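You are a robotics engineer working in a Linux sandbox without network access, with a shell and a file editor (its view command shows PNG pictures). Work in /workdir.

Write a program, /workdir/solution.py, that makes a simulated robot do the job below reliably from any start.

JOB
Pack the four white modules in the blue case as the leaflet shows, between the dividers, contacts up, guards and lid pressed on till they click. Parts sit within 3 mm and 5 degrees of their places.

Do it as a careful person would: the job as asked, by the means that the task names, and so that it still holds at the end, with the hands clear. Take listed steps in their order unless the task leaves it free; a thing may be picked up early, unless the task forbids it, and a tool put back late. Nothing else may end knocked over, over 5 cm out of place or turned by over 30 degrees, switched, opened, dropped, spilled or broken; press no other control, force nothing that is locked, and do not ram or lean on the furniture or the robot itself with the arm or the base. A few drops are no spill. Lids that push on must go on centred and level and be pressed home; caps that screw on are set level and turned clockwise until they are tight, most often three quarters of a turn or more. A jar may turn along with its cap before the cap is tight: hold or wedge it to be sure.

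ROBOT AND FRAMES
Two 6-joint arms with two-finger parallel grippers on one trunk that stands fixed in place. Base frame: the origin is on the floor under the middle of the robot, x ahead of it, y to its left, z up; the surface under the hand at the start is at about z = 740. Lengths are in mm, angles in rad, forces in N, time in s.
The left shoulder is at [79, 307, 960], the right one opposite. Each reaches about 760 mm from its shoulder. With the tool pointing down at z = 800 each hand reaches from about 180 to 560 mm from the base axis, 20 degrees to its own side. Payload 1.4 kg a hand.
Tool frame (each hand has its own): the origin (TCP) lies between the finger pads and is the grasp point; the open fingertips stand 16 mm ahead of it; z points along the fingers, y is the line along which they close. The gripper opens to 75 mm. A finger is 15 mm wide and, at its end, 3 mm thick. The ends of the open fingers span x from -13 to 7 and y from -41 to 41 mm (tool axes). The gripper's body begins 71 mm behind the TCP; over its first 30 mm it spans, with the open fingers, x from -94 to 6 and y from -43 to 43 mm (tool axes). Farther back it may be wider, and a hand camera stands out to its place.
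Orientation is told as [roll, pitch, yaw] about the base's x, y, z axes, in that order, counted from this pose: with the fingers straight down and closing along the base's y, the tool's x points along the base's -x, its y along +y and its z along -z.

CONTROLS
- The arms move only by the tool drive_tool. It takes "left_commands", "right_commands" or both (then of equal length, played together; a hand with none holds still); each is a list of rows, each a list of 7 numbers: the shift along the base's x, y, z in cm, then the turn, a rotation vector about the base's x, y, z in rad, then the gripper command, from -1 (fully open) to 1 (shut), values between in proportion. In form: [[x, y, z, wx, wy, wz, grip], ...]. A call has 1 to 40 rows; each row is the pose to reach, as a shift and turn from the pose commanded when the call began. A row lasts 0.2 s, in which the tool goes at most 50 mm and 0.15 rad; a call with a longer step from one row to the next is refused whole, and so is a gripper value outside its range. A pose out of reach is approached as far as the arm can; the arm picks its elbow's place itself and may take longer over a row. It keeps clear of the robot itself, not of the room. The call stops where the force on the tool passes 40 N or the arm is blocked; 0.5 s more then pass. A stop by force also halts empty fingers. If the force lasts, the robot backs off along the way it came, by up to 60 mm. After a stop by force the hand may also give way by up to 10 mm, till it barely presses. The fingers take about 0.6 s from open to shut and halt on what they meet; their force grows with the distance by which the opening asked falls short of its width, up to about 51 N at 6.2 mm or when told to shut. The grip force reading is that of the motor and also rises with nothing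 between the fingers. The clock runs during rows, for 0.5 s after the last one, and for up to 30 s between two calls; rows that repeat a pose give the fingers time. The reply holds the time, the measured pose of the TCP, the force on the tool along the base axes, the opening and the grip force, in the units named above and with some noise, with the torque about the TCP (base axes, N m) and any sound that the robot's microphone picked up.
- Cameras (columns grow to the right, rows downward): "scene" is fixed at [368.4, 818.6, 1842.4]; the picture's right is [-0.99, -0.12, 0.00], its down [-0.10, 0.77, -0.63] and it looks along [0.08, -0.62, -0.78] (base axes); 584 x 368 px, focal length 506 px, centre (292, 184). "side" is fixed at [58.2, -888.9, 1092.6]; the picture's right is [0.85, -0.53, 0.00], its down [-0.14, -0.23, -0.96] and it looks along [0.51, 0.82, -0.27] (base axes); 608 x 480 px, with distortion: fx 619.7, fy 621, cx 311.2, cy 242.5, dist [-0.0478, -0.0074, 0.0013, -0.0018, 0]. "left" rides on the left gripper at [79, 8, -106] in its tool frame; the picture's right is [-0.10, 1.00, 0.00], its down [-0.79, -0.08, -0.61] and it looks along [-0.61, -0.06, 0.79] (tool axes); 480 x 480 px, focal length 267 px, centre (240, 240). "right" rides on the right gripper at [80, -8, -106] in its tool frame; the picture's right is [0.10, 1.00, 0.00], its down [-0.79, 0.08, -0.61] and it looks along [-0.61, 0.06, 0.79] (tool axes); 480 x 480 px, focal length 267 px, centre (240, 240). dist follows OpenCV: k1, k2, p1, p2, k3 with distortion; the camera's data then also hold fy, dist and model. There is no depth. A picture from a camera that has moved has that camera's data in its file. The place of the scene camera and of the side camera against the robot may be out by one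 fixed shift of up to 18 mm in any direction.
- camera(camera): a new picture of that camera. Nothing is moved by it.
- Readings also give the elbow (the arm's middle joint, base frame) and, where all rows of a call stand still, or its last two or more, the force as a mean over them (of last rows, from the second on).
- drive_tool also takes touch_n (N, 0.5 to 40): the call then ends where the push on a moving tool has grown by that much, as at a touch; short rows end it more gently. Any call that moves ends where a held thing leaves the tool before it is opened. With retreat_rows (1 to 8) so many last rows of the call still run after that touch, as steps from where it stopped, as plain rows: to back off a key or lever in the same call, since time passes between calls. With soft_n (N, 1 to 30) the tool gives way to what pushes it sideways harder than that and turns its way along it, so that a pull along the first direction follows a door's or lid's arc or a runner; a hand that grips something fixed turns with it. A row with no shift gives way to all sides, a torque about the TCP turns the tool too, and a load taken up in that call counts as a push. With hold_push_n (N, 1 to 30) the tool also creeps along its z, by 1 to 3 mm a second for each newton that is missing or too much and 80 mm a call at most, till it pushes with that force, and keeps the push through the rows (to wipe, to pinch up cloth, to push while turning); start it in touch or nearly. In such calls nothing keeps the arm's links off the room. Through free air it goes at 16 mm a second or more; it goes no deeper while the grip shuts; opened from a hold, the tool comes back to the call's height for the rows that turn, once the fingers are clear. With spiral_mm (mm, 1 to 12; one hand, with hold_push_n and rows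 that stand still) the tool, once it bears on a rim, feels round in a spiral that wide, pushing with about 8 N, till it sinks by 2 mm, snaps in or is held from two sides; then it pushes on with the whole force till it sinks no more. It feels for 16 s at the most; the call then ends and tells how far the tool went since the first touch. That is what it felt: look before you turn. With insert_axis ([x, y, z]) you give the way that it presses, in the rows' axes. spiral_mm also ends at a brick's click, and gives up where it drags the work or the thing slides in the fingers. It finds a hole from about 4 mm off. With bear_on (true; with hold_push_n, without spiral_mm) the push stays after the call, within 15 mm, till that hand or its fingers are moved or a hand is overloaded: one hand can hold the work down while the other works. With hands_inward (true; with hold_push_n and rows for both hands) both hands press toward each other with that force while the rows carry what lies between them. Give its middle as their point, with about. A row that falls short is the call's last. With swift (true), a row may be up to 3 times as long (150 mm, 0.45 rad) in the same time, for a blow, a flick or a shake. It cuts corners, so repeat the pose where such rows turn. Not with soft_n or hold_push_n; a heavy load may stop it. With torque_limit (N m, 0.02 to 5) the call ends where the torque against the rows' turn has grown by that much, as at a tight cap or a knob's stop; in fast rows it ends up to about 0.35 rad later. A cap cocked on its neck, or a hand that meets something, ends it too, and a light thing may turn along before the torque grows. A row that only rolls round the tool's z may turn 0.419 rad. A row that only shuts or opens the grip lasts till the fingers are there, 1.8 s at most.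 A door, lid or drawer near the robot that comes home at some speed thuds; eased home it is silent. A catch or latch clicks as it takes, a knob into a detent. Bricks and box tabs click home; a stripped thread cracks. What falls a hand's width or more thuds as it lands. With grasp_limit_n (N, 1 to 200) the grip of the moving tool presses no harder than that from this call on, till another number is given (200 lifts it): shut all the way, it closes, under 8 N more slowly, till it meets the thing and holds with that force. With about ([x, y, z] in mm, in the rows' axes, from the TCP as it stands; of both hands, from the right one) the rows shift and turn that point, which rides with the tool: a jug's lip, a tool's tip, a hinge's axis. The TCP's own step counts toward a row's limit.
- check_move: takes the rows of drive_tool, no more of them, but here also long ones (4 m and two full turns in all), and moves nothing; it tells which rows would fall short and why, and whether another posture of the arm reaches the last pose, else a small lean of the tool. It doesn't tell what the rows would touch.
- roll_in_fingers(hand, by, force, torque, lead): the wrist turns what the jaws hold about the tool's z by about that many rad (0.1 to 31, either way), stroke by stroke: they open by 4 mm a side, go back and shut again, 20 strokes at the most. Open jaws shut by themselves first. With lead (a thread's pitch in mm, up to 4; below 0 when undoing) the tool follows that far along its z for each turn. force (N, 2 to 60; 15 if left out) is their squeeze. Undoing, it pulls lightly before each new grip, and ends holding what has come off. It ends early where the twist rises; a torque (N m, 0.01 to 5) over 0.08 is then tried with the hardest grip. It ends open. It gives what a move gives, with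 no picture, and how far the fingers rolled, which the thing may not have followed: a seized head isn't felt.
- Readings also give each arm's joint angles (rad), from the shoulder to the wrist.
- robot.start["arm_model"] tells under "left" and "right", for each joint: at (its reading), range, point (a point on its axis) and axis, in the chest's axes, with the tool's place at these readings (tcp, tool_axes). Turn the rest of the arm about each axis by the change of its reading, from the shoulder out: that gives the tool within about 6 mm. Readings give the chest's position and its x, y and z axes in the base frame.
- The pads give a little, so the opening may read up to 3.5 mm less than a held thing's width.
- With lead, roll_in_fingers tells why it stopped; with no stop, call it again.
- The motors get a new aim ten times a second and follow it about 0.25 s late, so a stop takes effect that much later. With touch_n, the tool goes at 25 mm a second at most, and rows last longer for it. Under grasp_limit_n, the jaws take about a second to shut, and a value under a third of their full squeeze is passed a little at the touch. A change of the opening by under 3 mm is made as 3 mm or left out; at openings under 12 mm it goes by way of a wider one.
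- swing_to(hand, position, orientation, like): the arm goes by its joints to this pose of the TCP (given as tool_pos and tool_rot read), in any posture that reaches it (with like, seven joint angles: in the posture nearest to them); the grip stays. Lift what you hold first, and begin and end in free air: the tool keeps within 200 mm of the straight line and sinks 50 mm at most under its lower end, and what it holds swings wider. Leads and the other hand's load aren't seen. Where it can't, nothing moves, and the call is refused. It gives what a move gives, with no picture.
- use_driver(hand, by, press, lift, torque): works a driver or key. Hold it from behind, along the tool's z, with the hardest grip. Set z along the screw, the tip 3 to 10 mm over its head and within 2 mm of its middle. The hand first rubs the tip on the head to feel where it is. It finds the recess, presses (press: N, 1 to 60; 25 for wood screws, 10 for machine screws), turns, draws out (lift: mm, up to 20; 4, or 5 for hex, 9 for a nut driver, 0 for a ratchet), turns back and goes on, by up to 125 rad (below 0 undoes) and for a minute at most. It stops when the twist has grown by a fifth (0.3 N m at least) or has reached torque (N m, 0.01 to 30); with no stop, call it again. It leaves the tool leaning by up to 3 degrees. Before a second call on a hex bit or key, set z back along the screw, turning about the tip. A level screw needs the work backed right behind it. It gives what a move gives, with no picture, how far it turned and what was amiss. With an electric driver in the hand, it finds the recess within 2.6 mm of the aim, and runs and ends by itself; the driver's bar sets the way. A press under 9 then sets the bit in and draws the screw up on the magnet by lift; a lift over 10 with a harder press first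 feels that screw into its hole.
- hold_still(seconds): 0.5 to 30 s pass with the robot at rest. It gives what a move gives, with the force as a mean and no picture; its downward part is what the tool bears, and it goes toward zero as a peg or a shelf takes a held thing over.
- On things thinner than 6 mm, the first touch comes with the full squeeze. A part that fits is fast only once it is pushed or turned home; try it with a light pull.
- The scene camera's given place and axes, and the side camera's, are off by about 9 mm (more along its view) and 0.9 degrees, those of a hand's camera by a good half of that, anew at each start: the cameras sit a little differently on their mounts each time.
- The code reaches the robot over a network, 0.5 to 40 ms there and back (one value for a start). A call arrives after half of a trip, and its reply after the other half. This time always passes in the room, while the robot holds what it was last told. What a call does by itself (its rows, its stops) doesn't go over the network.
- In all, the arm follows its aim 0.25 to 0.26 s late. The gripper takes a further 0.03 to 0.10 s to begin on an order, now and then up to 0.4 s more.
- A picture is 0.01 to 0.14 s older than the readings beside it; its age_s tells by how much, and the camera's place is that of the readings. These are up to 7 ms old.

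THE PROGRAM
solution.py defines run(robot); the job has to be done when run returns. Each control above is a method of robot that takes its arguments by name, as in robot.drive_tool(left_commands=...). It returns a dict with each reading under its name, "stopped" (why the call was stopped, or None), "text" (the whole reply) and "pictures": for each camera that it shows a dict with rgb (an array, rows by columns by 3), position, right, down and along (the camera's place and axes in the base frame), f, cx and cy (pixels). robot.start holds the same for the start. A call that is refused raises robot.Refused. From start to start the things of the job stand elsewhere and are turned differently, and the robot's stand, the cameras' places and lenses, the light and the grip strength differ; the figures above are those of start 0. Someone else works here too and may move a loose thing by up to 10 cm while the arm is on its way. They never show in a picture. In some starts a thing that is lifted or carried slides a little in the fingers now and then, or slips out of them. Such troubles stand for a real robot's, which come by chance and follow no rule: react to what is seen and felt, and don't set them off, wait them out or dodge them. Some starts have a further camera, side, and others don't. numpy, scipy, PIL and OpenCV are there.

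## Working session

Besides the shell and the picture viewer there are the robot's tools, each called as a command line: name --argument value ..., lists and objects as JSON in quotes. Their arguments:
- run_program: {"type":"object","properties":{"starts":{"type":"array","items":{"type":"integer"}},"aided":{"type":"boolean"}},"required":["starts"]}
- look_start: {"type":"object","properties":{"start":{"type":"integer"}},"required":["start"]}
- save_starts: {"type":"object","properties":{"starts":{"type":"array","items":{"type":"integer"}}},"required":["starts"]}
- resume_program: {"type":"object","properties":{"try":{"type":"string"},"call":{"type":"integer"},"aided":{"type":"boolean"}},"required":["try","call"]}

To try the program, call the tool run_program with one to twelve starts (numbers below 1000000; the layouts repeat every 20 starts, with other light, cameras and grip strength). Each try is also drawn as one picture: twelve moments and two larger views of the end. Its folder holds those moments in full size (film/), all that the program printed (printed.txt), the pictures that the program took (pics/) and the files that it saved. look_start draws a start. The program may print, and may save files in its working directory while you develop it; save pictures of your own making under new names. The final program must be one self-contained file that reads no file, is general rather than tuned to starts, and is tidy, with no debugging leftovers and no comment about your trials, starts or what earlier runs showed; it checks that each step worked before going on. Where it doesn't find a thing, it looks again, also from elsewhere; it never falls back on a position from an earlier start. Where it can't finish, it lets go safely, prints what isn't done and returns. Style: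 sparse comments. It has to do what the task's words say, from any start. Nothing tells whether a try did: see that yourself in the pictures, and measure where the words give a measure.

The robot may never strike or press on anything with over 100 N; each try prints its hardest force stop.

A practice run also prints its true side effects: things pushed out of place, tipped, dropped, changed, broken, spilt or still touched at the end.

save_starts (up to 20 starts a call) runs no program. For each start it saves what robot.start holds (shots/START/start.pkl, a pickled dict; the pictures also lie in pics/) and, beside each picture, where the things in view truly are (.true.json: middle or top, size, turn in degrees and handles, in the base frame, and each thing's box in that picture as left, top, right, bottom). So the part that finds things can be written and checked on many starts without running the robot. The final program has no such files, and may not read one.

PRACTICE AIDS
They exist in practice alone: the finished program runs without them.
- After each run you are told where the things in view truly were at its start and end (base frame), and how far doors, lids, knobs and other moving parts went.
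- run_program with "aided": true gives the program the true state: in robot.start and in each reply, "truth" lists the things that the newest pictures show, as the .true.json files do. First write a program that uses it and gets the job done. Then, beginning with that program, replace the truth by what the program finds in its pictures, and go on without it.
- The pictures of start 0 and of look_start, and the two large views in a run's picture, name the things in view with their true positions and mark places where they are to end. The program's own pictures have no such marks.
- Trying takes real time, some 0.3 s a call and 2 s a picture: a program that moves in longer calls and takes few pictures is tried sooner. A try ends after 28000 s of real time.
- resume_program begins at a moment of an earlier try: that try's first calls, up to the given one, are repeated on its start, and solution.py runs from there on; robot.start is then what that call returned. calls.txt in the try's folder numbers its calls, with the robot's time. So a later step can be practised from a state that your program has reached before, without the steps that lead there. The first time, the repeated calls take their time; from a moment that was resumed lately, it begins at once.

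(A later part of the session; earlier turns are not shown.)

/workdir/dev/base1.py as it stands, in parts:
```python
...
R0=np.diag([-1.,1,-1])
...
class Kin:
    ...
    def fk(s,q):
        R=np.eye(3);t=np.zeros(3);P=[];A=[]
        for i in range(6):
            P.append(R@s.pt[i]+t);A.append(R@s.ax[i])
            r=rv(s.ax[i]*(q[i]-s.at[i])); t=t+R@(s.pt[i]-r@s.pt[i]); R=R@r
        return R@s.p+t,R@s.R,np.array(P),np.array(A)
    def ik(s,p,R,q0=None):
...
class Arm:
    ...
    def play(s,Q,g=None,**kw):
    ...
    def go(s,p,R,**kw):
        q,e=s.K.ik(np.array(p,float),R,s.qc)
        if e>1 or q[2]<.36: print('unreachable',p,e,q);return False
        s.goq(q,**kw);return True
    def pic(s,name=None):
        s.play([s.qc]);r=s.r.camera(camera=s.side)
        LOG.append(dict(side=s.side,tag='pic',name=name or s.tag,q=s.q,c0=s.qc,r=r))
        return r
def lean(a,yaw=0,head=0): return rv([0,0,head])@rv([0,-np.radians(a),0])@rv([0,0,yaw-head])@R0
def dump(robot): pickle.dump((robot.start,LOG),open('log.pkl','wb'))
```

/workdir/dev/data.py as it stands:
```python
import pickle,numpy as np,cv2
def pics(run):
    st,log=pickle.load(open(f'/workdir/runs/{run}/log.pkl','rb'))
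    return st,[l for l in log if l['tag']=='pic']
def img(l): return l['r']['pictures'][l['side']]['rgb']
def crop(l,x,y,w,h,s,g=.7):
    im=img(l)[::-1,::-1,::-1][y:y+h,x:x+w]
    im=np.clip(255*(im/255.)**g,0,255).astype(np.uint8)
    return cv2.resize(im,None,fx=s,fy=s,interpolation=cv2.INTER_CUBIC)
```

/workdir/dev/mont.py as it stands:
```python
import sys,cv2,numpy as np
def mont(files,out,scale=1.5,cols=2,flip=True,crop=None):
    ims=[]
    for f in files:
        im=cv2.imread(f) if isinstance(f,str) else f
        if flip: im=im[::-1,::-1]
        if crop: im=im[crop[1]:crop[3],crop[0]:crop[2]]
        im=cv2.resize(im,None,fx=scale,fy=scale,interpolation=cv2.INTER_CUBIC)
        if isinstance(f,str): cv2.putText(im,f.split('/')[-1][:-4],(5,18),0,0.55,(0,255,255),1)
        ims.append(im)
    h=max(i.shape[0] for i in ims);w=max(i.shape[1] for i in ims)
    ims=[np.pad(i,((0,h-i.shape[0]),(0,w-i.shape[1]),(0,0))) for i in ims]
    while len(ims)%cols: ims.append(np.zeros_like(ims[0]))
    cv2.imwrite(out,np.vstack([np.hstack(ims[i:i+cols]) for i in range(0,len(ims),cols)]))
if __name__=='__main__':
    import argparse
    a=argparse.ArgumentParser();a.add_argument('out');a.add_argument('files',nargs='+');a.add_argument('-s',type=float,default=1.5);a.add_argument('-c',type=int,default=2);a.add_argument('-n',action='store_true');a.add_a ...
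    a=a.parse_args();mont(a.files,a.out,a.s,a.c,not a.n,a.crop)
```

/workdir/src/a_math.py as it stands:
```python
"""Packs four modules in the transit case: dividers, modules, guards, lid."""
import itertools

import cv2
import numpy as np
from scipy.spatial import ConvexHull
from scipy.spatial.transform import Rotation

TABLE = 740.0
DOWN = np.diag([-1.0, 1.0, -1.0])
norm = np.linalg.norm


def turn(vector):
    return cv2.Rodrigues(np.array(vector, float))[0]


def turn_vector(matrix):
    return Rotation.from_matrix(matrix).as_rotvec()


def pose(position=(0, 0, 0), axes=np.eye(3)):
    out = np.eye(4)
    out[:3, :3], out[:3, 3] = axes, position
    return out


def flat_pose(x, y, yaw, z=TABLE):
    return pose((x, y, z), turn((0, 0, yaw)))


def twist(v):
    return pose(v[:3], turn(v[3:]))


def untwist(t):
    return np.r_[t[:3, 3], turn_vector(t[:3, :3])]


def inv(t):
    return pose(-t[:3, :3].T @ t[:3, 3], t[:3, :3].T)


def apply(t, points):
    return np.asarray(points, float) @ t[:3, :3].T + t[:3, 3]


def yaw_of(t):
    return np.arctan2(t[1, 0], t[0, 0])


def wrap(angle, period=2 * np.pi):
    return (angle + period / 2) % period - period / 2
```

```bash
cd /workdir; cat dev/vis0.py; cat dev/geo.py
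```

```text
# Mean and spread of each colour as log(R/G), log(B/G) and log brightness against the bench.
PALETTE = np.array([
    [-0.66, -0.30, -0.1, 0.22, 0.13, 0.6], [-0.75, 0.62, -0.5, 0.35, 0.22, 0.7], [1.55, 0.0, -0.2, 0.5, 0.25, 0.6],
    [0.12, -1.3, 0.3, 0.15, 0.5, 0.5], [-0.02, -0.04, 0.6, 0.12, 0.12, 0.4], [-0.03, 0.0, 0.1, 0.13, 0.13, 0.45],
    [0.0, 0.0, -0.9, 0.15, 0.15, 0.5], [0.3, -0.8, -0.4, 0.2, 0.45, 0.6], [1.4, 0.0, -0.4, 0.5, 0.25, 0.6],
    [0.0, 0.0, -0.7, 0.15, 0.15, 0.5]])


def chroma(rgb):
    log = np.log(np.maximum(rgb, 0) + 8.0)
    return np.stack([log[..., 0] - log[..., 1], log[..., 2] - log[..., 1], np.log(np.maximum(rgb.mean(-1), 0) + 8.0)], -1)


class View:
    """One picture, with its lens and its colour balance."""

    def __init__(self, picture):
        self.rgb = picture['rgb'].astype(np.float32)
        self.f, self.middle = picture['f'], np.array([picture['cx'], picture['cy']]) - 0.5
        self.given = pose(picture['position'], np.array([picture[k] for k in ('right', 'down', 'along')]).T)
        self.given[:3, :3] = Rotation.from_matrix(self.given[:3, :3]).as_matrix()
        c = chroma(self.rgb[::4, ::4]).reshape(-1, 3)
        bench = c[(c[:, 0] < -0.3) & (c[:, 1] < -0.1) & (c[:, 1] > -0.7)]
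        self.cast = np.r_[np.median(bench[:, :2], 0) - PALETTE[GREEN, :2], np.percentile(bench[:, 2], 70)]

    def project(self, points):
        return self.middle + self.f * points[..., :2] / np.maximum(points[..., 2:], 1.0)

    def rays(self, pixels):
        return np.concatenate([(pixels - self.middle) / self.f, np.ones_like(pixels[..., :1])], -1)

    def sample(self, pixels):
        p = pixels.astype(np.float32)
        return cv2.remap(self.rgb, p[..., 0], p[..., 1], cv2.INTER_CUBIC, borderMode=cv2.BORDER_REPLICATE)

    def inside(self, pixels, margin=4):
        return ((pixels > margin) & (pixels < np.array(self.rgb.shape[1::-1]) - 1 - margin)).all(-1)

    def likeness(self, rgb, colour):
        spec = PALETTE[colour]
        z = (chroma(rgb) - self.cast - spec[..., :3]) / spec[..., 3:]
        return 1 / (1 + ((z * z).sum(-1) / 6) ** 3)


def trace(scene, rays):
    """Nearest surface along camera rays; scene holds (shape, pose in the camera's frame)."""
    depth, colour, normal = np.full(len(rays), np.inf), np.full(len(rays), GREEN), np.zeros((len(rays), 3))
    for shape, t in scene:
        d, c, n = shape.cast(-t[:3, :3].T @ t[:3, 3], rays @ t[:3, :3])
        hit = d < depth
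        depth[hit], colour[hit], normal[hit] = d[hit], c[hit], n[hit] @ t[:3, :3].T
    return depth, colour, normal


class Edges:
    """The edge points of one shape that a view should show, and what lies on either side of them."""

    def __init__(self, view, shape, t, others=(), up=None):
        points, tangents = apply(t, shape.points), shape.tangents @ t[:3, :3].T
        pixels = view.project(points)
        along = view.project(points + tangents) - pixels
        stretch = norm(along, axis=1) + 1e-9
        keep = np.flatnonzero(view.inside(pixels) & (points[:, 2] > 20) & (stretch > 0.2 * view.f / points[:, 2]))
        scene = [(shape, t), *others]
        keep = keep[trace(scene, view.rays(pixels[keep]))[0] > points[keep, 2] - 0.3]
        along = along[keep] / stretch[keep, None]
        across = along[:, ::-1] * (1, -1)
        sides = [trace(scene, view.rays(pixels[keep] + s * across)) for s in (-2.5, -0.3, 0.3, 2.5)]
        (_, far_a, fn_a), (_, a, n_a), (_, b, n_b), (_, far_b, fn_b) = sides
        up = t[:3, 2] if up is None else up
        shade = (n_b - n_a) @ up
        crease = (a == b) & (np.abs(shade) > 0.6) & (np.abs((fn_a - n_a) @ up) < 0.1) & (np.abs((fn_b - n_b) @ up) < 0.1)
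        good = ((a != b) | crease) & (a == far_a) & (b == far_b)
        if not (shape.colours == HAND).any():
            good &= (a != HAND) & (b != HAND)
        good[np.setdiff1d(np.arange(len(keep)), np.unique(np.c_[pixels[keep] // 1.5], axis=0, return_index=True)[1])] = False
        self.view, self.which = view, keep[good]
        self.points = shape.points[self.which]
        self.along, self.across, self.sides = along[good], across[good], (a[good], b[good])
        self.shade = np.where(crease, np.sign(shade), 0)[good]

    def measure(self, t, reach):
        """Finds each edge within reach pixels of where the pose puts it."""
        view = self.view
        pixels = view.project(apply(t, self.points))
        steps = np.arange(-reach - 3, reach + 3.1, 0.5)
        line = pixels[:, None] + steps[:, None] * self.across[:, None]
        rgb = sum(view.sample(line + s * self.along[:, None]) for s in (-1, 0, 1)) / 3
        before, after = (rgb[:, 1:-11] + rgb[:, 2:-10]) / 2, (rgb[:, 10:-2] + rgb[:, 11:-1]) / 2
        slope = norm(rgb[:, 2:] - rgb[:, :-2], axis=2)
        left, peak, right = slope[:, 4:-6], slope[:, 5:-5], slope[:, 6:-4]
        step = after - before
        score = view.likeness(before, self.sides[0][:, None]) * view.likeness(after, self.sides[1][:, None])
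        score *= np.clip(norm(step, axis=2) / np.where(self.shade, 25, 40)[:, None] - 0.3, 0, 1)
        score *= (peak >= left) & (peak > right) & (step.sum(2) * self.shade[:, None] >= 0)
        place = steps[6:-6] + 0.25 * (right - left) / np.maximum(2 * peak - left - right, 1e-6)
        best = (score * np.sqrt(peak) * np.exp(-0.5 * (steps[6:-6] / reach) ** 2)).argmax(1)
        rows = np.arange(len(best))
        weight = score[rows, best] * np.where(self.shade, 0.4, 1.0)
        return pixels + np.clip(place[rows, best], -99, 99)[:, None] * self.across, np.where(weight > 0.08, weight, 0)

    def residuals(self, t, found):
        """Offsets from the found edges, and their slopes for a twist in the shape's frame."""
        points = apply(t, self.points)
        offset = ((self.view.project(points) - found) * self.across).sum(1)
        z = np.maximum(points[:, 2:], 1.0)
        g = np.c_[self.across, -(self.across * points[:, :2] / z).sum(1)] * self.view.f / z @ t[:3, :3]
        return offset, np.c_[g, np.cross(self.points, g)]


class Fit:
    """Pose of a shape in the camera's frame, from a guess with the given spread (mm, rad; shape axes)."""

    def __init__(self, view, shape, guess, spread, others=(), reaches=(14, 8, 4, 2, 2), up=None):
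        t, prior = guess, np.diag(1 / np.array(spread, float) ** 2)
        for reach in reaches:
            edges = Edges(view, shape, t, others, up)
            self.pose, self.count, self.share, self.information = t, 0, 0.0, prior
            if len(edges.points) < 8:
                return
            found, weight = edges.measure(t, reach)
            for scale in np.geomspace(reach, reach / 4, 5):
                offset, slopes = edges.residuals(t, found)
                w = weight / (1 + (offset / scale) ** 2) ** 2 / max(scale, 0.8) ** 2
                information = slopes.T * w @ slopes + prior
                t = t @ twist(-np.linalg.solve(information, slopes.T @ (w * offset) + prior @ untwist(inv(guess) @ t)))
        offset = edges.residuals(t, found)[0]
        hit = (weight > 0) & (np.abs(offset) < 1.0)
        outline = edges.shade == 0
        self.pose, self.information, self.count = t, information, hit.sum()
        self.share = (hit & outline).sum() / max(outline.sum(), 1)
        self.edges, self.found, self.weight, self.offset = edges, found, weight, offset
exec(open('/workdir/src/a_math.py').read());exec(open('/workdir/dev/shapes0.py').read());exec(open('/workdir/dev/vis0.py').read())
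from data import *
from mont import mont
np.set_printoptions(precision=2,suppress=True,linewidth=170)
def case(p):
    L,W,FL,FW,H=p['L'],p['W'],p['FL'],p['FW'],p['H'];ix,iy,gx,c=p['ix'],p['iy'],p['gx'],p['c'];g0,g1=p['g0'],p['g1']
    f=(p['f0'],p['f1'])
    s=[(box(L,W,(0,p['fl'])),BLUE)]
    s+=both([(np.vstack([box(L,(iy,W),(0,H-c))[[0,1,2,4,5,6]],box(L,(iy+c,W),(H-1,H))[1::2]]),BLUE),(box(FL,(W-1,FW),f),BLUE),
        (box(p['lx'],(W-1,W+.1),(p['l0'],p['l1'])),YELLOW)],1)
    def block(a,b): return (np.vstack([box((ix,gx+.5),(a,b),(0,H-c)),box((ix+c,gx+.5),(a+c,b-c),(H-1,H))[1::2]]),BLUE)
    s+=both([(box((gx,L),W,(0,H)),BLUE),(box((L-1,FL),FW,f),BLUE),block(-g0,g0),block(g1,iy+c),block(-iy-c,-g1)],0)
    return s
PC=dict(L=106.5,W=54,FL=110,FW=57.5,H=48,ix=97.5,iy=50.5,gx=103,c=1.5,g0=12.1,g1=16.1,f0=33,f1=36,fl=3,lx=45,l0=10,l1=26)
def module(p):
    c=p['c'];L,T,H=p['L'],p['T'],p['H']
    s=[(np.vstack([box(L,T-c,(0,H)),box(L-c,T,(c,H-c))]),WHITE)]
    s+=[(box((k*p['dx']-p['cx'],k*p['dx']+p['cx']),(p['y0'],p['y1']),(H-1,H+p['ch'])),BROWN) for k in range(-2,3)]
    return s
PM=dict(L=47,T=16,H=64,c=2,dx=10,cx=2.2,y0=-6,y1=6,ch=.1)
def guard(p):
    L,W,H=p['L'],p['W'],p['H']
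    s=[(box(L,W,(p['t'],H)),RED)]+both([(box(p['LL'],(p['w'],p['W2']),(0,p['t']+.3)),RED)],1)
    s+=[(box(p['sx'],(k*p['dy']-p['sy'],k*p['dy']+p['sy']),(H-1,H+.05)),WINE) for k in range(-2,3)]
    return s
PG=dict(L=28,W=19,H=13,t=10.5,LL=28,w=16.4,W2=19,sx=19,dy=5,sy=1.1)
def lid(p):
    s=[(box(p['L'],p['W'],(0,p['H'])),BLUE)]
    c=p['c']
    s+=[(np.vstack([box(p['hx'],p['hy'],(p['h0']+c,p['h1']-c)),box(p['hx'],p['hy']-c,(p['h0'],p['h1']))]),BLACK)]
    s+=both([(box((p['p0'],p['p1']),p['py'],(p['H']-1,p['h0']+1)),BLACK),(box((p['a0'],p['a1']),p['ay'],(p['H']-1,p['H']+.1)),WHITE)],0)
    return s
PL=dict(L=109.5,W=57,H=38,hx=36,hy=7,h0=55,h1=67,c=2,p0=27,p1=35,py=6,a0=44,a1=96,ay=26)
def longdiv(p):
    return both([(box((p['s'],p['L']),p['T'],(0,p['H'])),GREY)],0)+[(box(p['s']+.2,p['T'],(0,p['h'])),GREY)]
def crossdiv(p):
    return both([(box((p['s1'],p['CL']),p['T'],(0,p['ch']+.2)),YELLOW)],0)+[(box(p['s0'],p['T'],(0,p['ch']+.2)),YELLOW),(box(p['CL'],p['T'],(p['ch'],p['H'])),YELLOW)]
def rack(p):
    s=[(box(p['bx'],(p['b0'],p['b1']),(0,p['bh'])),GREY)]
    for y in (-45,0,45):
        s+=[(v+(0,y,0),c) for v,c in both([(box(p['rx'],(p['r0'],p['r1']),(p['bh']-1,p['rh'])),BLACK)],1)]
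        s+=[(v+(0,y,8),c) for v,c in (crossdiv if y<0 else longdiv)(p)]
    return s
PR=dict(s=2,L=102,T=1.5,H=46,h=23,s0=12.1,s1=16.1,CL=49.5,ch=23,bx=55,b0=-70,b1=70,bh=8,rx=38,r0=2,r1=7,rh=20)
def draw(view,fits,scale=2,extra=()):
    im=cv2.resize(view.rgb.astype(np.uint8)[:,:,::-1],None,fx=scale,fy=scale,interpolation=cv2.INTER_CUBIC)
    im=np.clip(255*(im/255.)**.75,0,255).astype(np.uint8)
    for f in fits:
        if not hasattr(f,'edges'): continue
        px=view.project(apply(f.pose,f.edges.points))
        for p,w,o in zip(px,f.weight,f.offset):
            col=(0,255,0) if w>0 and abs(o)<.5 else (0,255,255) if w>0 and abs(o)<1 else (255,0,255) if w>0 else (0,0,255)
            cv2.circle(im,tuple(np.round(((p+.5)*scale-.5)*8).astype(int)),8,col,-1,cv2.LINE_AA,3)
    return im[::-1,::-1].copy()
def truth(st,name,k=0):
    t=[t for t in st['truth'] if t['name']==name][k]
    return flat_pose(*t['centre'][:2],np.radians(t['yaw']))
```

```bash
cd /workdir; cat dev/kin.py dev/base1.py dev/data.py dev/mont.py dev/plot.py; cat dev/t3.py
```

```text
import numpy as np, pickle
from scipy.spatial.transform import Rotation as Rot
from scipy.optimize import least_squares
R0=np.diag([-1.,1,-1])
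def rv(v): return Rot.from_rotvec(v).as_matrix()
def rpy(r): return Rot.from_euler('xyz',r).as_matrix()@R0
class Kin:
    def __init__(s,start,side):
        m=start['arm_model'][side]; idx=[0,1,3,4,5,6]
        s.at=np.array(m['at'])[idx]; s.rng=np.array(m['range'])[idx]
        C=np.array(start['chest axes']).T; c=np.array(start['chest position'])
        s.pt=np.array(m['point'])[idx]@C.T+c; s.ax=np.array(m['axis'])[idx]@C.T
        s.ax/=np.linalg.norm(s.ax,axis=1)[:,None]
        s.p=C@np.array(m['tcp'])+c; s.R=C@np.array(m['tool_axes']).T
    def fk(s,q):
        R=np.eye(3);t=np.zeros(3);P=[];A=[]
        for i in range(6):
            P.append(R@s.pt[i]+t);A.append(R@s.ax[i])
            r=rv(s.ax[i]*(q[i]-s.at[i])); t=t+R@(s.pt[i]-r@s.pt[i]); R=R@r
        return R@s.p+t,R@s.R,np.array(P),np.array(A)
    def ik(s,p,R,q0=None):
        q=s.at.copy() if q0 is None else q0.copy()
        for it in range(60):
            a,B,P,A=s.fk(q)
            e=np.r_[p-a,200*Rot.from_matrix(R@B.T).as_rotvec()]
            if np.linalg.norm(e)<.05: break
            J=np.vstack([np.cross(A,a-P).T,200*A.T])
            d=np.linalg.solve(J.T@J+100*np.eye(6),J.T@e); d*=min(1,.4/np.abs(d).max())
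            q=np.clip(q+d,s.rng[:,0],s.rng[:,1])
        return q,np.linalg.norm(e)
if __name__=='__main__':
    np.set_printoptions(precision=3,suppress=True,linewidth=150)
    d=pickle.load(open('shots/0/start.pkl','rb'))
    for side in ['left','right']:
        k=Kin(d,side)
        q=np.array([0,0,np.pi/2,np.pi/2,np.pi/2,0])
        p,R,P,A=k.fk(q);print(side,p,R,P,A,sep='\n')
    k=Kin(d,'left')
    for yaw in [0,1.57,2.0]:
      for lean in [0,10,20,30,45]:
        R=rv([0,-np.radians(lean),0])@rpy([0,0,yaw])
        out=[]
        for z in [760,800,850,900,950]:
            x=300;q=None
            while True:
                q2,e=k.ik(np.array([x,300,z]),R,q)
                if e>1 and x>400: break
                q=q2;x+=5
            out.append(x-5-60)
        print(yaw,lean,out,q)
import numpy as np, pickle, os, sys, time
from scipy.spatial.transform import Rotation as Rot
np.set_printoptions(precision=3,suppress=True,linewidth=150)
R0=np.diag([-1.,1,-1])
def rv(v): return Rot.from_rotvec(v).as_matrix()
def rpy(r): return Rot.from_euler('xyz',r).as_matrix()@R0
def logR(R): return Rot.from_matrix(R).as_rotvec()
LOG=[]
class Kin:
    def __init__(s,start,side):
        m=start['arm_model'][side]; idx=[0,1,3,4,5,6]
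        s.at=np.array(m['at'])[idx]; s.rng=np.array(m['range'])[idx]
        C=np.array(start['chest axes']).T; c=np.array(start['chest position'])
        s.pt=np.array(m['point'])[idx]@C.T+c; s.ax=np.array(m['axis'])[idx]@C.T
        s.ax/=np.linalg.norm(s.ax,axis=1)[:,None]
        s.p=C@np.array(m['tcp'])+c; s.R=C@np.array(m['tool_axes']).T
    def fk(s,q):
        R=np.eye(3);t=np.zeros(3);P=[];A=[]
        for i in range(6):
            P.append(R@s.pt[i]+t);A.append(R@s.ax[i])
            r=rv(s.ax[i]*(q[i]-s.at[i])); t=t+R@(s.pt[i]-r@s.pt[i]); R=R@r
        return R@s.p+t,R@s.R,np.array(P),np.array(A)
    def ik(s,p,R,q0=None):
        q=s.at.copy() if q0 is None else q0.copy()
        for it in range(60):
            a,B,P,A=s.fk(q)
            e=np.r_[p-a,200*Rot.from_matrix(R@B.T).as_rotvec()]
            if np.linalg.norm(e)<.05: break
            J=np.vstack([np.cross(A,a-P).T,200*A.T])
            d=np.linalg.solve(J.T@J+100*np.eye(6),J.T@e); d*=min(1,.4/np.abs(d).max())
            q=np.clip(q+d,s.rng[:,0],s.rng[:,1])
        return q,np.linalg.norm(e)
class Arm:
    def __init__(s,robot,side):
        s.r=robot;s.side=side;s.last=robot.start;s.K=Kin(robot.start,side)
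        s.qc=s.K.at.copy();s.g=-1;s.tag=''
    @property
    def q(s):
        r=s.last;q=np.array(r[s.side+'_joint angles'])[[0,1,3,4,5,6]]
        p,R,P,A=s.K.fk(q)
        J=np.cross(A,p-P).T; E=np.cross(A,P[2]-P).T;E[:,2:]=0
        M=np.vstack([np.eye(6)/3e-4,J/.1,E/.1,A.T/4e-4])
        b=np.r_[np.zeros(6),(r[s.side+'_tool_pos']-p)/.1,(r[s.side+'_elbow']-P[2])/.1,logR(rpy(r[s.side+'_tool_rot'])@R.T)/4e-4]
        return q+np.linalg.lstsq(M,b,rcond=None)[0]
    def play(s,Q,g=None,**kw):
        s.g=s.g if g is None else g
        p0,R0_,_,_=s.K.fk(s.qc);rows=[]
        for q in Q:
            p,R,_,_=s.K.fk(q);rows.append([float(x) for x in (*((p-p0)/10),*logR(R@R0_.T),s.g)])
        before=s.q,s.qc
        s.last=s.r.drive_tool(**{s.side+'_commands':rows},**kw)
        s.qc=np.array(Q[-1])
        LOG.append(dict(side=s.side,tag=s.tag,q0=before[0],c0=before[1],Q=np.array(Q),q=s.q,r={k:v for k,v in s.last.items() if k!='pictures'}))
        return s.last
    def goq(s,q,hold=0,**kw):
        a,A,_,_=s.K.fk(s.qc);b,B,_,_=s.K.fk(q)
        n=max(1,int(np.ceil(max(np.linalg.norm(a-b)/35,np.linalg.norm(logR(A@B.T))/.11,np.abs(q-s.qc).max()/.12))))
        return s.play([s.qc+(q-s.qc)*k/n for k in range(1,n+1)]+[q]*hold,**kw)
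    def go(s,p,R,**kw):
        q,e=s.K.ik(np.array(p,float),R,s.qc)
        if e>1 or q[2]<.36: print('unreachable',p,e,q);return False
        s.goq(q,**kw);return True
    def pic(s,name=None):
        s.play([s.qc]);r=s.r.camera(camera=s.side)
        LOG.append(dict(side=s.side,tag='pic',name=name or s.tag,q=s.q,c0=s.qc,r=r))
        return r
def lean(a,yaw=0,head=0): return rv([0,0,head])@rv([0,-np.radians(a),0])@rv([0,0,yaw-head])@R0
def dump(robot): pickle.dump((robot.start,LOG),open('log.pkl','wb'))
import pickle,numpy as np,cv2
def pics(run):
    st,log=pickle.load(open(f'/workdir/runs/{run}/log.pkl','rb'))
    return st,[l for l in log if l['tag']=='pic']
def img(l): return l['r']['pictures'][l['side']]['rgb']
def crop(l,x,y,w,h,s,g=.7):
    im=img(l)[::-1,::-1,::-1][y:y+h,x:x+w]
    im=np.clip(255*(im/255.)**g,0,255).astype(np.uint8)
    return cv2.resize(im,None,fx=s,fy=s,interpolation=cv2.INTER_CUBIC)
import sys,cv2,numpy as np
def mont(files,out,scale=1.5,cols=2,flip=True,crop=None):
    ims=[]
    for f in files:
        im=cv2.imread(f) if isinstance(f,str) else f
        if flip: im=im[::-1,::-1]
        if crop: im=im[crop[1]:crop[3],crop[0]:crop[2]]
        im=cv2.resize(im,None,fx=scale,fy=scale,interpolation=cv2.INTER_CUBIC)
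        if isinstance(f,str): cv2.putText(im,f.split('/')[-1][:-4],(5,18),0,0.55,(0,255,255),1)
        ims.append(im)
    h=max(i.shape[0] for i in ims);w=max(i.shape[1] for i in ims)
    ims=[np.pad(i,((0,h-i.shape[0]),(0,w-i.shape[1]),(0,0))) for i in ims]
    while len(ims)%cols: ims.append(np.zeros_like(ims[0]))
    cv2.imwrite(out,np.vstack([np.hstack(ims[i:i+cols]) for i in range(0,len(ims),cols)]))
if __name__=='__main__':
    import argparse
    a=argparse.ArgumentParser();a.add_argument('out');a.add_argument('files',nargs='+');a.add_argument('-s',type=float,default=1.5);a.add_argument('-c',type=int,default=2);a.add_argument('-n',action='store_true');a.add_argument('--crop',type=int,nargs=4)
    a=a.parse_args();mont(a.files,a.out,a.s,a.c,not a.n,a.crop)
import cv2,numpy as np
COL=[(200,60,0),(0,0,220),(0,150,0),(160,0,160),(0,150,200),(90,90,90),(200,160,0)]
def plot(series,title='',w=330,h=250,line=True):
    im=np.full((h,w,3),255,np.uint8)
    X=np.concatenate([np.asarray(s[0],float) for s in series]);Y=np.concatenate([np.asarray(s[1],float) for s in series])
    x0,x1,y0,y1=X.min(),X.max()+1e-9,Y.min(),Y.max()+1e-9
    f=lambda x,y:(int(45+(w-55)*(x-x0)/(x1-x0)),int(h-20-(h-40)*(y-y0)/(y1-y0)))
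    if y0<0<y1: cv2.line(im,f(x0,0),f(x1,0),(210,210,210))
    if x0<0<x1: cv2.line(im,f(0,y0),f(0,y1),(210,210,210))
    for k,(x,y) in enumerate(series):
        P=[f(a,b) for a,b in zip(x,y)]
        for i,p in enumerate(P):
            cv2.circle(im,p,2,COL[k%7],-1)
            if i and line: cv2.line(im,P[i-1],p,COL[k%7],1,cv2.LINE_AA)
    t=lambda s,p:cv2.putText(im,s,p,0,.38,(0,0,0),1,cv2.LINE_AA)
    t(title,(50,12));t('%.3g'%y1,(0,24));t('%.3g'%y0,(0,h-20));t('%.3g'%x0,(40,h-5));t('%.3g'%x1,(w-40,h-5))
    return im
def grid(ims,cols,out):
    ims=list(ims)
    while len(ims)%cols: ims.append(np.zeros_like(ims[0]))
    cv2.imwrite(out,np.vstack([np.hstack(ims[i:i+cols]) for i in range(0,len(ims),cols)]))
import sys,time;sys.path.insert(0,'dev')
from geo import *
from kin import Kin
from plot import *
from scipy.optimize import least_squares
DA,DB=pickle.load(open('dev/kd.pkl','rb'))
st,_=pics('008_start11');sb,_=pics('008_start10')
ims=[]
for D,s,side in((DA,st,'right'),(DB,sb,'left')):
    K=Kin(s,side);F=lambda q:pose(*K.fk(q)[:2])
    X0=inv(F(D[0]['q']))@D[0]['given'];print(X0.round(3))
    def grav(q):
        p,R,P,A=K.fk(q);cs=[(P[1]+P[2])/2,(P[2]+P[3])/2,P[3],P[4],p+R@[-44,0,-100]];ms=[1.47,.98,.47,.4,.8]
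        return np.array([sum(np.cross(c-P[j],[0,0,-9.81e-3*m])@A[j] for i,(c,m) in enumerate(zip(cs,ms)) if i+1>=j) for j in range(6)])
    for d in D:d['g']=grav(d['q'])
    def res(x,raw=False):
        out=[]
        for d in D:
            T=d['T']@twist([x[18+3*d['k']],x[19+3*d['k']],0,0,0,x[20+3*d['k']]])
            C=F(d['q']+x[:6]+x[12:18]*d['g'])@X0@twist(x[6:12])
            e=untwist(inv(T)@C@d['M'])
            out.append(e if raw else np.linalg.cholesky(np.linalg.inv(np.linalg.inv(d['info'])+np.diag([.3]*3+[1e-5]*3))).T@e)
        if raw: return np.array(out)
        return np.r_[np.concatenate(out),x/np.r_[[.05]*6,[3]*3,[.006]*3,[.01]*6,[.3,.3,.005]*3]]
    r=least_squares(res,np.zeros(27),loss='soft_l1',x_scale='jac');x=r.x
    print('offs mrad',x[:6]*1000,'mount',x[6:9],x[9:12]*1000,'flex',x[12:18]*1000,'g',D[0]['g'])
    E=res(x,True)*[1,1,1,1e3,1e3,1e3]
    for d,e in zip(D,E):
        if not d['name'].startswith('play'): print(d['name'],e,d['q'])
    if side=='right':
        for j in range(6):
            S=[]
            dd=[d for d in D if d['name']==f'play{j}']
            EE=[]
            for d in dd:
                T=d['T']@twist([x[18],x[19],0,0,0,x[20]])
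                f=lambda q:np.linalg.cholesky(d['info']).T@untwist(inv(T)@F(q)@X0@twist(x[6:12])@d['M'])
                q0=d['q']+x[:6]+x[12:18]*d['g']
                EE.append(least_squares(f,q0).x-q0)
            EE=np.array(EE)*1000
            ims.append(plot([([1000*d['q'][j] for d in dd],EE[:,k]) for k in [j]+[k for k in range(6) if k!=j]][:1],f'j{j}'))
            print(j,EE.std(0))
grid(ims,3,'view/a.png')
print()
```

View /workdir/start0/pics/000_scene.png

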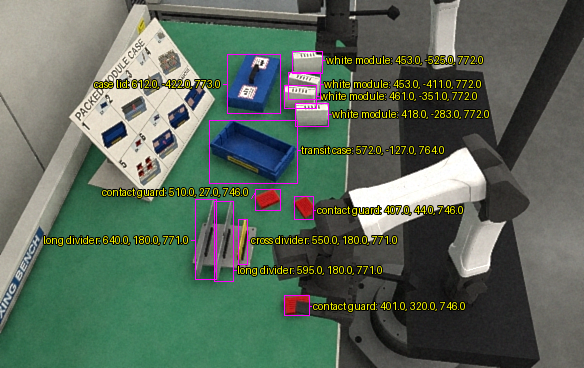

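```bash
cd /workdir; ls shots/0 shots/0/pics; python3 - <<'E'
import json,glob,pickle,numpy as np
for s in range(20):
    T={}
    for f in glob.glob(f'shots/{s}/pics/*.true.json'):
        d=json.load(open(f))
        th=d if isinstance(d,list) else d.get('things',d)
        if s==0 and not T: print(str(d)[:700])
        break
E
```

```text
shots/0:
pics
start.pkl

shots/0/pics:
000_left.json
000_left.png
000_left.true.json
000_right.json
000_right.png
000_right.true.json
000_scene.json
000_scene.png
000_scene.true.json
000_side.json
000_side.png
000_side.true.json
{'time_s': 0.0, 'things': [{'name': 'transit case', 'centre': [572.0, -127.0, 764.0], 'size': [220.0, 115.0, 48.0], 'yaw': -23.0, 'tilt': 0, 'foot_top_z': [740.0, 788.0], 'box': [254, 257, 407, 314]}, {'name': 'long divider', 'centre': [595.0, 180.0, 771.0], 'size': [204.0, 3.0, 46.0], 'yaw': -90.0, 'tilt': 0, 'foot_top_z': [748.0, 794.0], 'box': [229, 213, 278, 259]}, {'name': 'long divider', 'centre': [640.0, 180.0, 771.0], 'size': [204.0, 3.0, 46.0], 'yaw': -90.0, 'tilt': 0, 'foot_top_z': [748.0, 794.0], 'box': [247, 210, 298, 255]}, {'name': 'cross divider', 'centre': [550.0, 180.0, 771.0], 'size': [99.0, 3.0, 46.0], 'yaw': -90.0, 'tilt': 0, 'foot_top_z': [748.0, 794.0], 'box': [219, 221
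```

```bash
cd /workdir; ls runs/008_start11 runs/008_start11/film; cat runs/008_start11/printed.txt | tail -20; head -c 1500 runs/008_start11/calls.txt; cat solution.py | tail -70
```

```text
runs/008_start11:
calls.txt
film
film.png
log.pkl
pics
printed.txt
solution.py

runs/008_start11/film:
00_0s.png
01_17s.png
02_28s.png
03_48s.png
04_63s.png
05_73s.png
06_89s.png
07_99s.png
08_116s.png
09_142s.png
10_158s.png
11_178s.png
1 2.6 s drive_tool
2 4.7 s drive_tool
3 5.4 s drive_tool
4 5.4 s camera
5 7.4 s drive_tool
6 8.1 s drive_tool
7 8.1 s camera
8 10.3 s drive_tool
9 11.1 s drive_tool
10 11.1 s camera
11 13.3 s drive_tool
12 14.0 s drive_tool
13 14.0 s camera
14 15.0 s drive_tool
15 15.7 s drive_tool
16 15.7 s camera
17 17.1 s drive_tool
18 17.8 s drive_tool
19 17.8 s camera
20 22.7 s drive_tool
21 23.4 s drive_tool
22 23.5 s camera
23 25.6 s drive_tool
24 26.3 s drive_tool
25 26.3 s camera
26 27.3 s drive_tool
27 28.0 s drive_tool
28 28.0 s camera
29 29.7 s drive_tool
30 30.5 s drive_tool
31 30.5 s camera
32 33.5 s drive_tool
33 34.2 s drive_tool
34 34.2 s camera
35 37.2 s drive_tool
36 37.9 s drive_tool
37 37.9 s camera
38 40.9 s drive_tool
39 41.6 s drive_tool
40 41.6 s camera
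41 44.3 s drive_tool
42 45.0 s drive_tool
43 45.0 s camera
44 47.6 s drive_tool
45 48.3 s drive_tool
46 48.3 s camera
47 49.0 s drive_tool
48 49.8 s drive_tool
49 49.8 s camera
50 50.5 s drive_tool
51 51.2 s drive_tool
52 51.2 s camera
53 52.0 s drive_tool
54 52.7 s drive_tool
55 52.7 s camera
56 53.4 s drive_tool
57 54.2 s drive_tool
58 54.2 s camera
59 54.9 s drive_tool
60 55.6 s drive_tool
61 55.6 s camera
62 56.4 s drive_tool
63 57.1 s drive_tool
64 57.1 s camera
65 57.8 s drive_tool
66 58.5 s drive_tool
67 58.6 s camera
68 59.3 s drive_tool
69 60.0 s drive_tool
70 60.0 s camera
71 60.8 s drive_tool
72 61.5 s drive_tool
73 61.5 s camera
74 62.2 s drive_tool
75 62.9 s drive_tool
76 63.0 s camera
77 63.7 s drive_tool        s.last=s.r.drive_tool(**{s.side+'_commands':rows},**kw)
        s.qc=np.array(Q[-1])
        LOG.append(dict(side=s.side,tag=s.tag,q0=before[0],c0=before[1],Q=np.array(Q),q=s.q,r={k:v for k,v in s.last.items() if k!='pictures'}))
        return s.last
    def goq(s,q,hold=0,**kw):
        a,A,_,_=s.K.fk(s.qc);b,B,_,_=s.K.fk(q)
        n=max(1,int(np.ceil(max(np.linalg.norm(a-b)/35,np.linalg.norm(logR(A@B.T))/.11,np.abs(q-s.qc).max()/.12))))
        return s.play([s.qc+(q-s.qc)*k/n for k in range(1,n+1)]+[q]*hold,**kw)
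    def go(s,p,R,**kw):
        q,e=s.K.ik(np.array(p,float),R,s.qc)
        if e>1 or q[2]<.36: print('unreachable',p,e,q);return False
        s.goq(q,**kw);return True
    def pic(s,name=None):
        s.play([s.qc]);r=s.r.camera(camera=s.side)
        LOG.append(dict(side=s.side,tag='pic',name=name or s.tag,q=s.q,c0=s.qc,r=r))
        return r
def lean(a,yaw=0,head=0): return rv([0,0,head])@rv([0,-np.radians(a),0])@rv([0,0,yaw-head])@R0
def dump(robot): pickle.dump((robot.start,LOG),open('log.pkl','wb'))
def run(robot):
    try: main(robot)
    finally: dump(robot)
def view(A,T,z,yaw,ln,name,back=0):
    b=A.K.pt[0];head=np.arctan2(T[1]-b[1],T[0]-b[0])
    for extra in range(0,40,5):
        R=lean(ln+extra,yaw,head)
        d=R@np.array([-np.sin(.28+back),0,np.cos(.28+back)]);cam=R@np.array([80,0,-106.])
        k=(z+cam[2]-T[2])/-d[2]
        p=np.array(T)-k*d-cam
        q,e=A.K.ik(p,R,A.qc)
        if e<1 and q[2]>.4: break
    else: print('no',name,yaw);return
    A.goq(q);A.pic(name);return True
def main(robot):
    T={}
    for t in robot.start['truth']: T.setdefault(t['name'],[]).append(t)
    R=Arm(robot,'right');L=Arm(robot,'left')
    c=T['transit case'][0]['centre']
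    if c[1]<-200:
        A=R;L.go([300,300,960],R0)
        for yaw,z,ln in [(0,900,0),(0,850,20),(.7,880,0),(1.5,880,0),(1.5,845,0),(1.7,900,15),(-.7,880,0),(-1.5,880,0),(-1.5,845,0),(-1.2,845,25)]:
            view(A,c,z,yaw,ln,'case')
        for dy in (-90,90):
            view(A,[c[0],c[1]+dy,788],835,0,0,'case')
            view(A,[c[0]-20,c[1]+dy,788],835,0,35,'case',.1)
        view(A,c,870,.8,0,'case');q0=A.qc.copy()
        for j in range(6):
            a=[.02,.04,.03,.03,.035,.035][j]
            for f in (1,2,1,0,-1,-2,-1,0):
                q=q0.copy();q[j]+=f*a;A.goq(q);A.pic(f'play{j}')
        m=T['white module'][1]['centre']
        for yaw,z,ln in [(0,860,0),(.8,850,0),(1.2,850,0),(-.8,850,0),(-1.7,850,10),(-1.7,850,-10),(0,850,30)]:
            view(A,m,z,yaw,ln,'module')
        m=T['case lid'][0]['centre']
        for yaw,z,ln in [(0,900,0),(0,850,20),(.8,860,0),(1.2,860,0),(-.8,860,0),(-1.7,860,10)]:
            view(A,m,z,yaw,ln,'lid')
        A.go([420,-300,900],R0)
        for g in (-1,-.5,0,.5,.9,1):
            A.play([A.qc]*4,g=g);A.pic('grip')
    else:
        A=L;c=T['long divider'][0]['centre'];R.go([300,-300,960],R0)
        for yaw,z,ln in [(0,880,0),(0,840,0),(0,840,25),(0,840,45),(.7,850,0),(1.4,850,0),(-.7,850,0),(-1.4,850,0),(-1.7,840,0),(-1.7,880,0)]:
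            view(A,c,z,yaw,ln,'rack')
        for x in (500,590):
            view(A,[x,230,780],835,0,20,'rack',.1)
        m=T['contact guard'][1]['centre']
        for yaw,z,ln in [(0,820,0),(0,790,0),(-.5,780,25),(.8,790,0),(1.1,790,20),(-.8,790,0),(-1.7,790,0),(-2,780,-15)]:
            view(A,m,z,yaw,ln,'guard')
        A.go([400,300,900],R0)
        for g in (-1,-.5,0,.5,.9,1):
            A.play([A.qc]*4,g=g);A.pic('grip')
```

```bash
cd /workdir; cat > dev/layouts.py <<'E'
import json,glob,pickle,numpy as np
def layout(s):
    T={}
    for f in glob.glob(f'/workdir/shots/{s}/pics/*.true.json'):
        for t in json.load(open(f))['things']: T[(t['name'],tuple(t['centre']))]=t
    return list(T.values())
if __name__=='__main__':
    import cv2
    ims=[]
    for s in range(20):
        im=np.full((270,400,3),255,np.uint8)
        f=lambda x,y:(int(170-y*.33),int(290-x*.33))
        for t in layout(s):
            a=np.radians(t['yaw']);c=np.array(t['centre'][:2]);u=np.array([np.cos(a),np.sin(a)]);v=np.array([-u[1],u[0]])
            P=np.array([f(*(c+i*u*t['size'][0]/2+j*v*t['size'][1]/2)) for i,j in((1,1),(1,-1),(-1,-1),(-1,1))])
            col={'transit case':(255,0,0),'case lid':(255,150,0),'white module':(0,0,0),'contact guard':(0,0,255),'long divider':(120,120,120),'cross divider':(0,200,200)}.get(t['name'],(0,150,0))
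            cv2.polylines(im,[P],True,col,1,cv2.LINE_AA)
        for y in(300,-300):
            cv2.circle(im,f(60,y),int(485*.33),(200,200,200),1,cv2.LINE_AA)
        cv2.putText(im,str(s),(5,15),0,.5,(0,0,0));cv2.rectangle(im,(0,0),(399,269),(0,0,0))
        ims.append(im)
        names={t['name'] for t in layout(s)}
    print(names)
    cv2.imwrite('view/lay.png',np.vstack([np.hstack(ims[i:i+4]) for i in range(0,20,4)]))
E
python3 dev/layouts.py
```

```text
{'case lid', 'transit case', 'cross divider', 'white module', 'contact guard', 'long divider'}
```

View /workdir/view/lay.png

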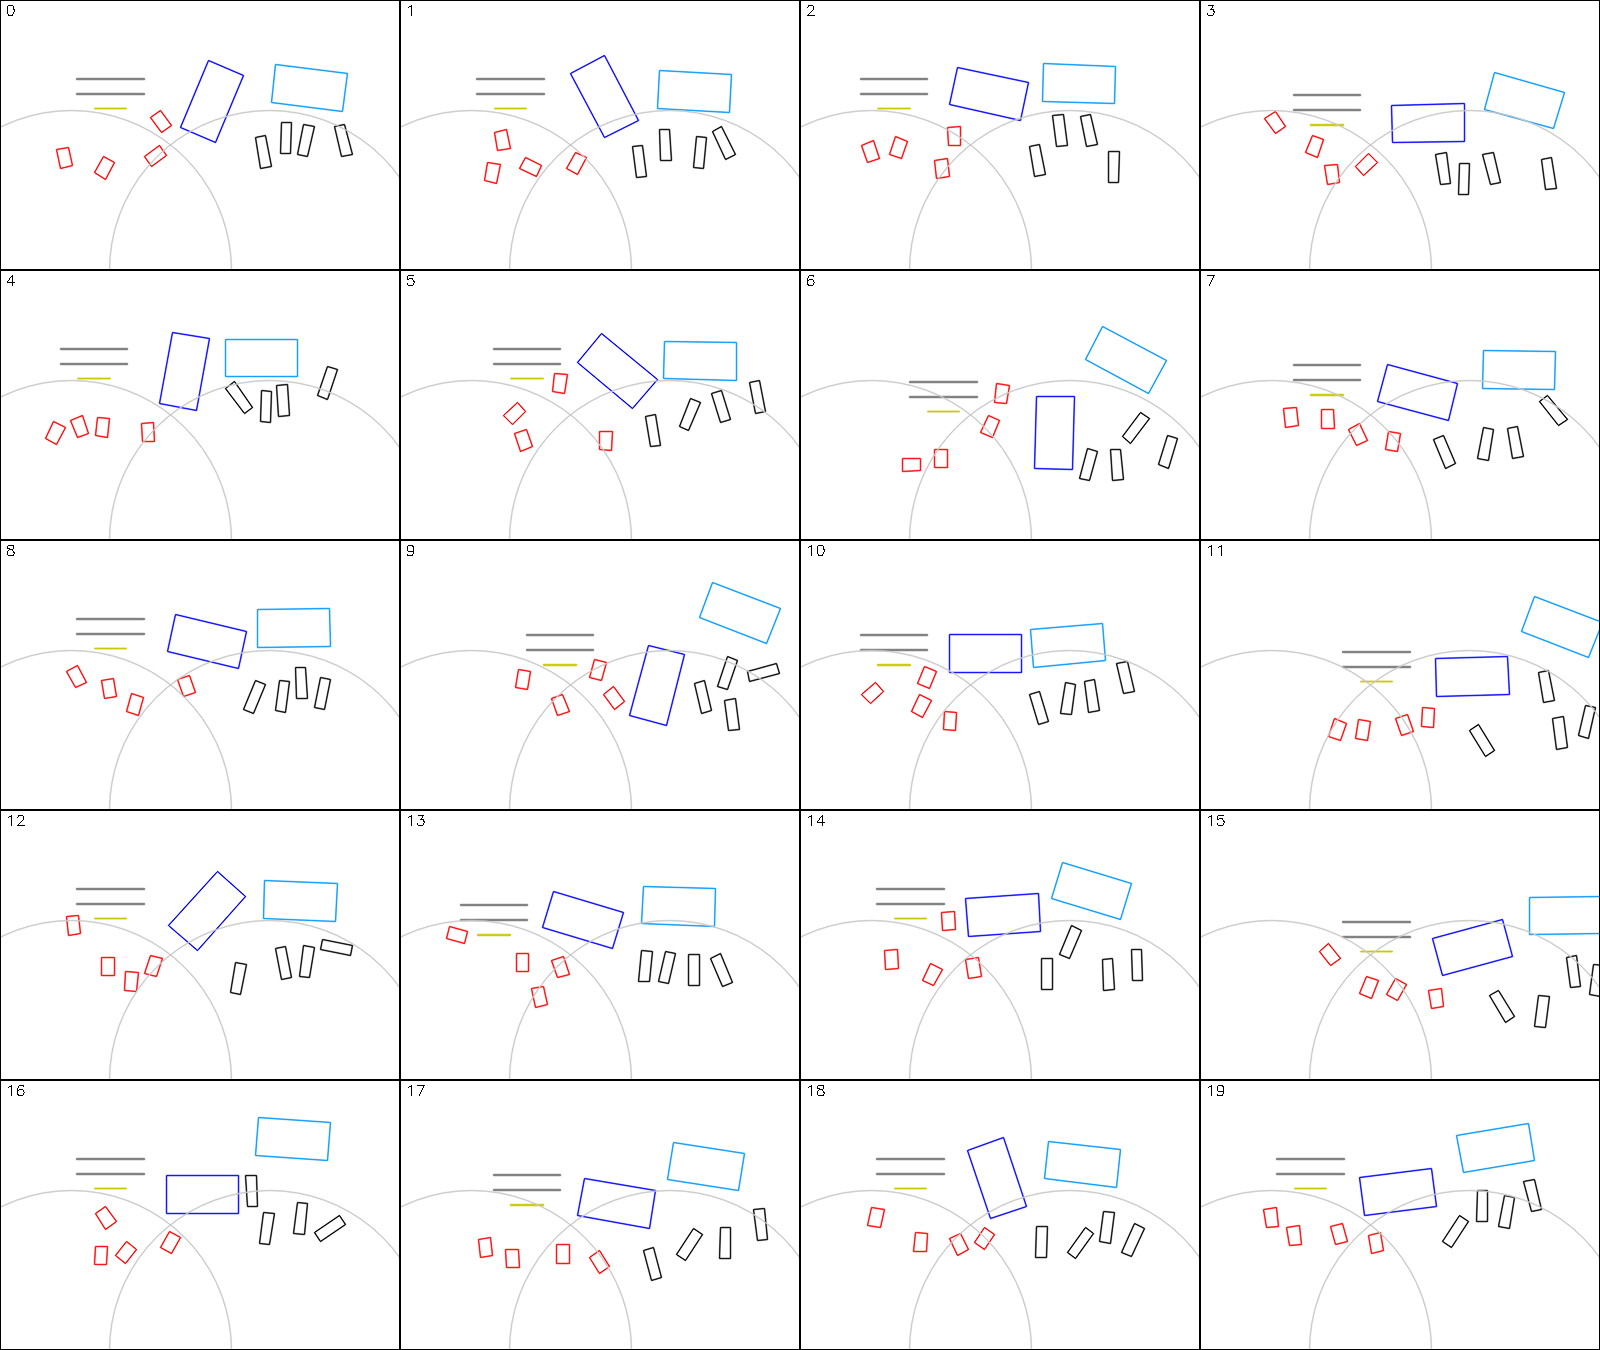

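```bash
cd /workdir; cp dev/base1.py solution.py; cat >> solution.py <<'E'
def run(robot):
    try: main(robot)
    finally: dump(robot)
def show(A,tag):
    r=A.last;print(tag,r['right_tool_pos'],'cmd',A.K.fk(A.qc)[0].round(1),'F',r['right_force'],r['stopped'],'dq',((A.q-A.qc)*1000).round())
def main(robot):
    T={}
    for t in robot.start['truth']: T.setdefault(t['name'],[]).append(t)
    A=Arm(robot,'right');c=np.array(T['transit case'][0]['centre'])
    A.g=1
    R=lean(20,0,.3)
    A.go([c[0]-10,c[1],860],R);A.pic('a');show(A,'above')
    A.go([c[0]-10,c[1],775],R);show(A,'in');A.pic('b')
    for k in range(1,9):
        A.go([c[0]-10-k*22,c[1],778],R);show(A,'pull')
    A.pic('c')
    x=c[0]-165
    A.go([x,c[1],790],R0)
    A.go([x,c[1],720],R0,touch_n=10);show(A,'touch');print(A.last['text'][:600])
    A.play([A.qc]*2);show(A,'rest')
    q=A.q;p=A.K.fk(q)[0]
    A.qc=q
    A.go(p+[0,0,60],R0);show(A,'up')
    A.go([x,c[1],780],R0);show(A,'down')
    for z in (750,730,710,690,670,650,630):
        A.go([x,c[1],z],R0);show(A,'press')
        if A.last['stopped']: print(A.last['text'][:500]);break
    A.play([A.qc]*2);show(A,'rest')
    q=A.q;p=A.K.fk(q)[0];A.qc=q
    A.go(p+[0,0,120],R0);show(A,'up')
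    r=robot.swing_to(hand='right',position=[350,-300,900],orientation=[0,0,0]);A.last=r;A.qc=A.K.ik(np.array([350,-300,900.]),R0,A.qc)[0];show(A,'swing')
    A.go([350,-300,950],R0);show(A,'up')
    A.go([350,-300,900],R0);show(A,'down')
E
```

```text
(no output)
```

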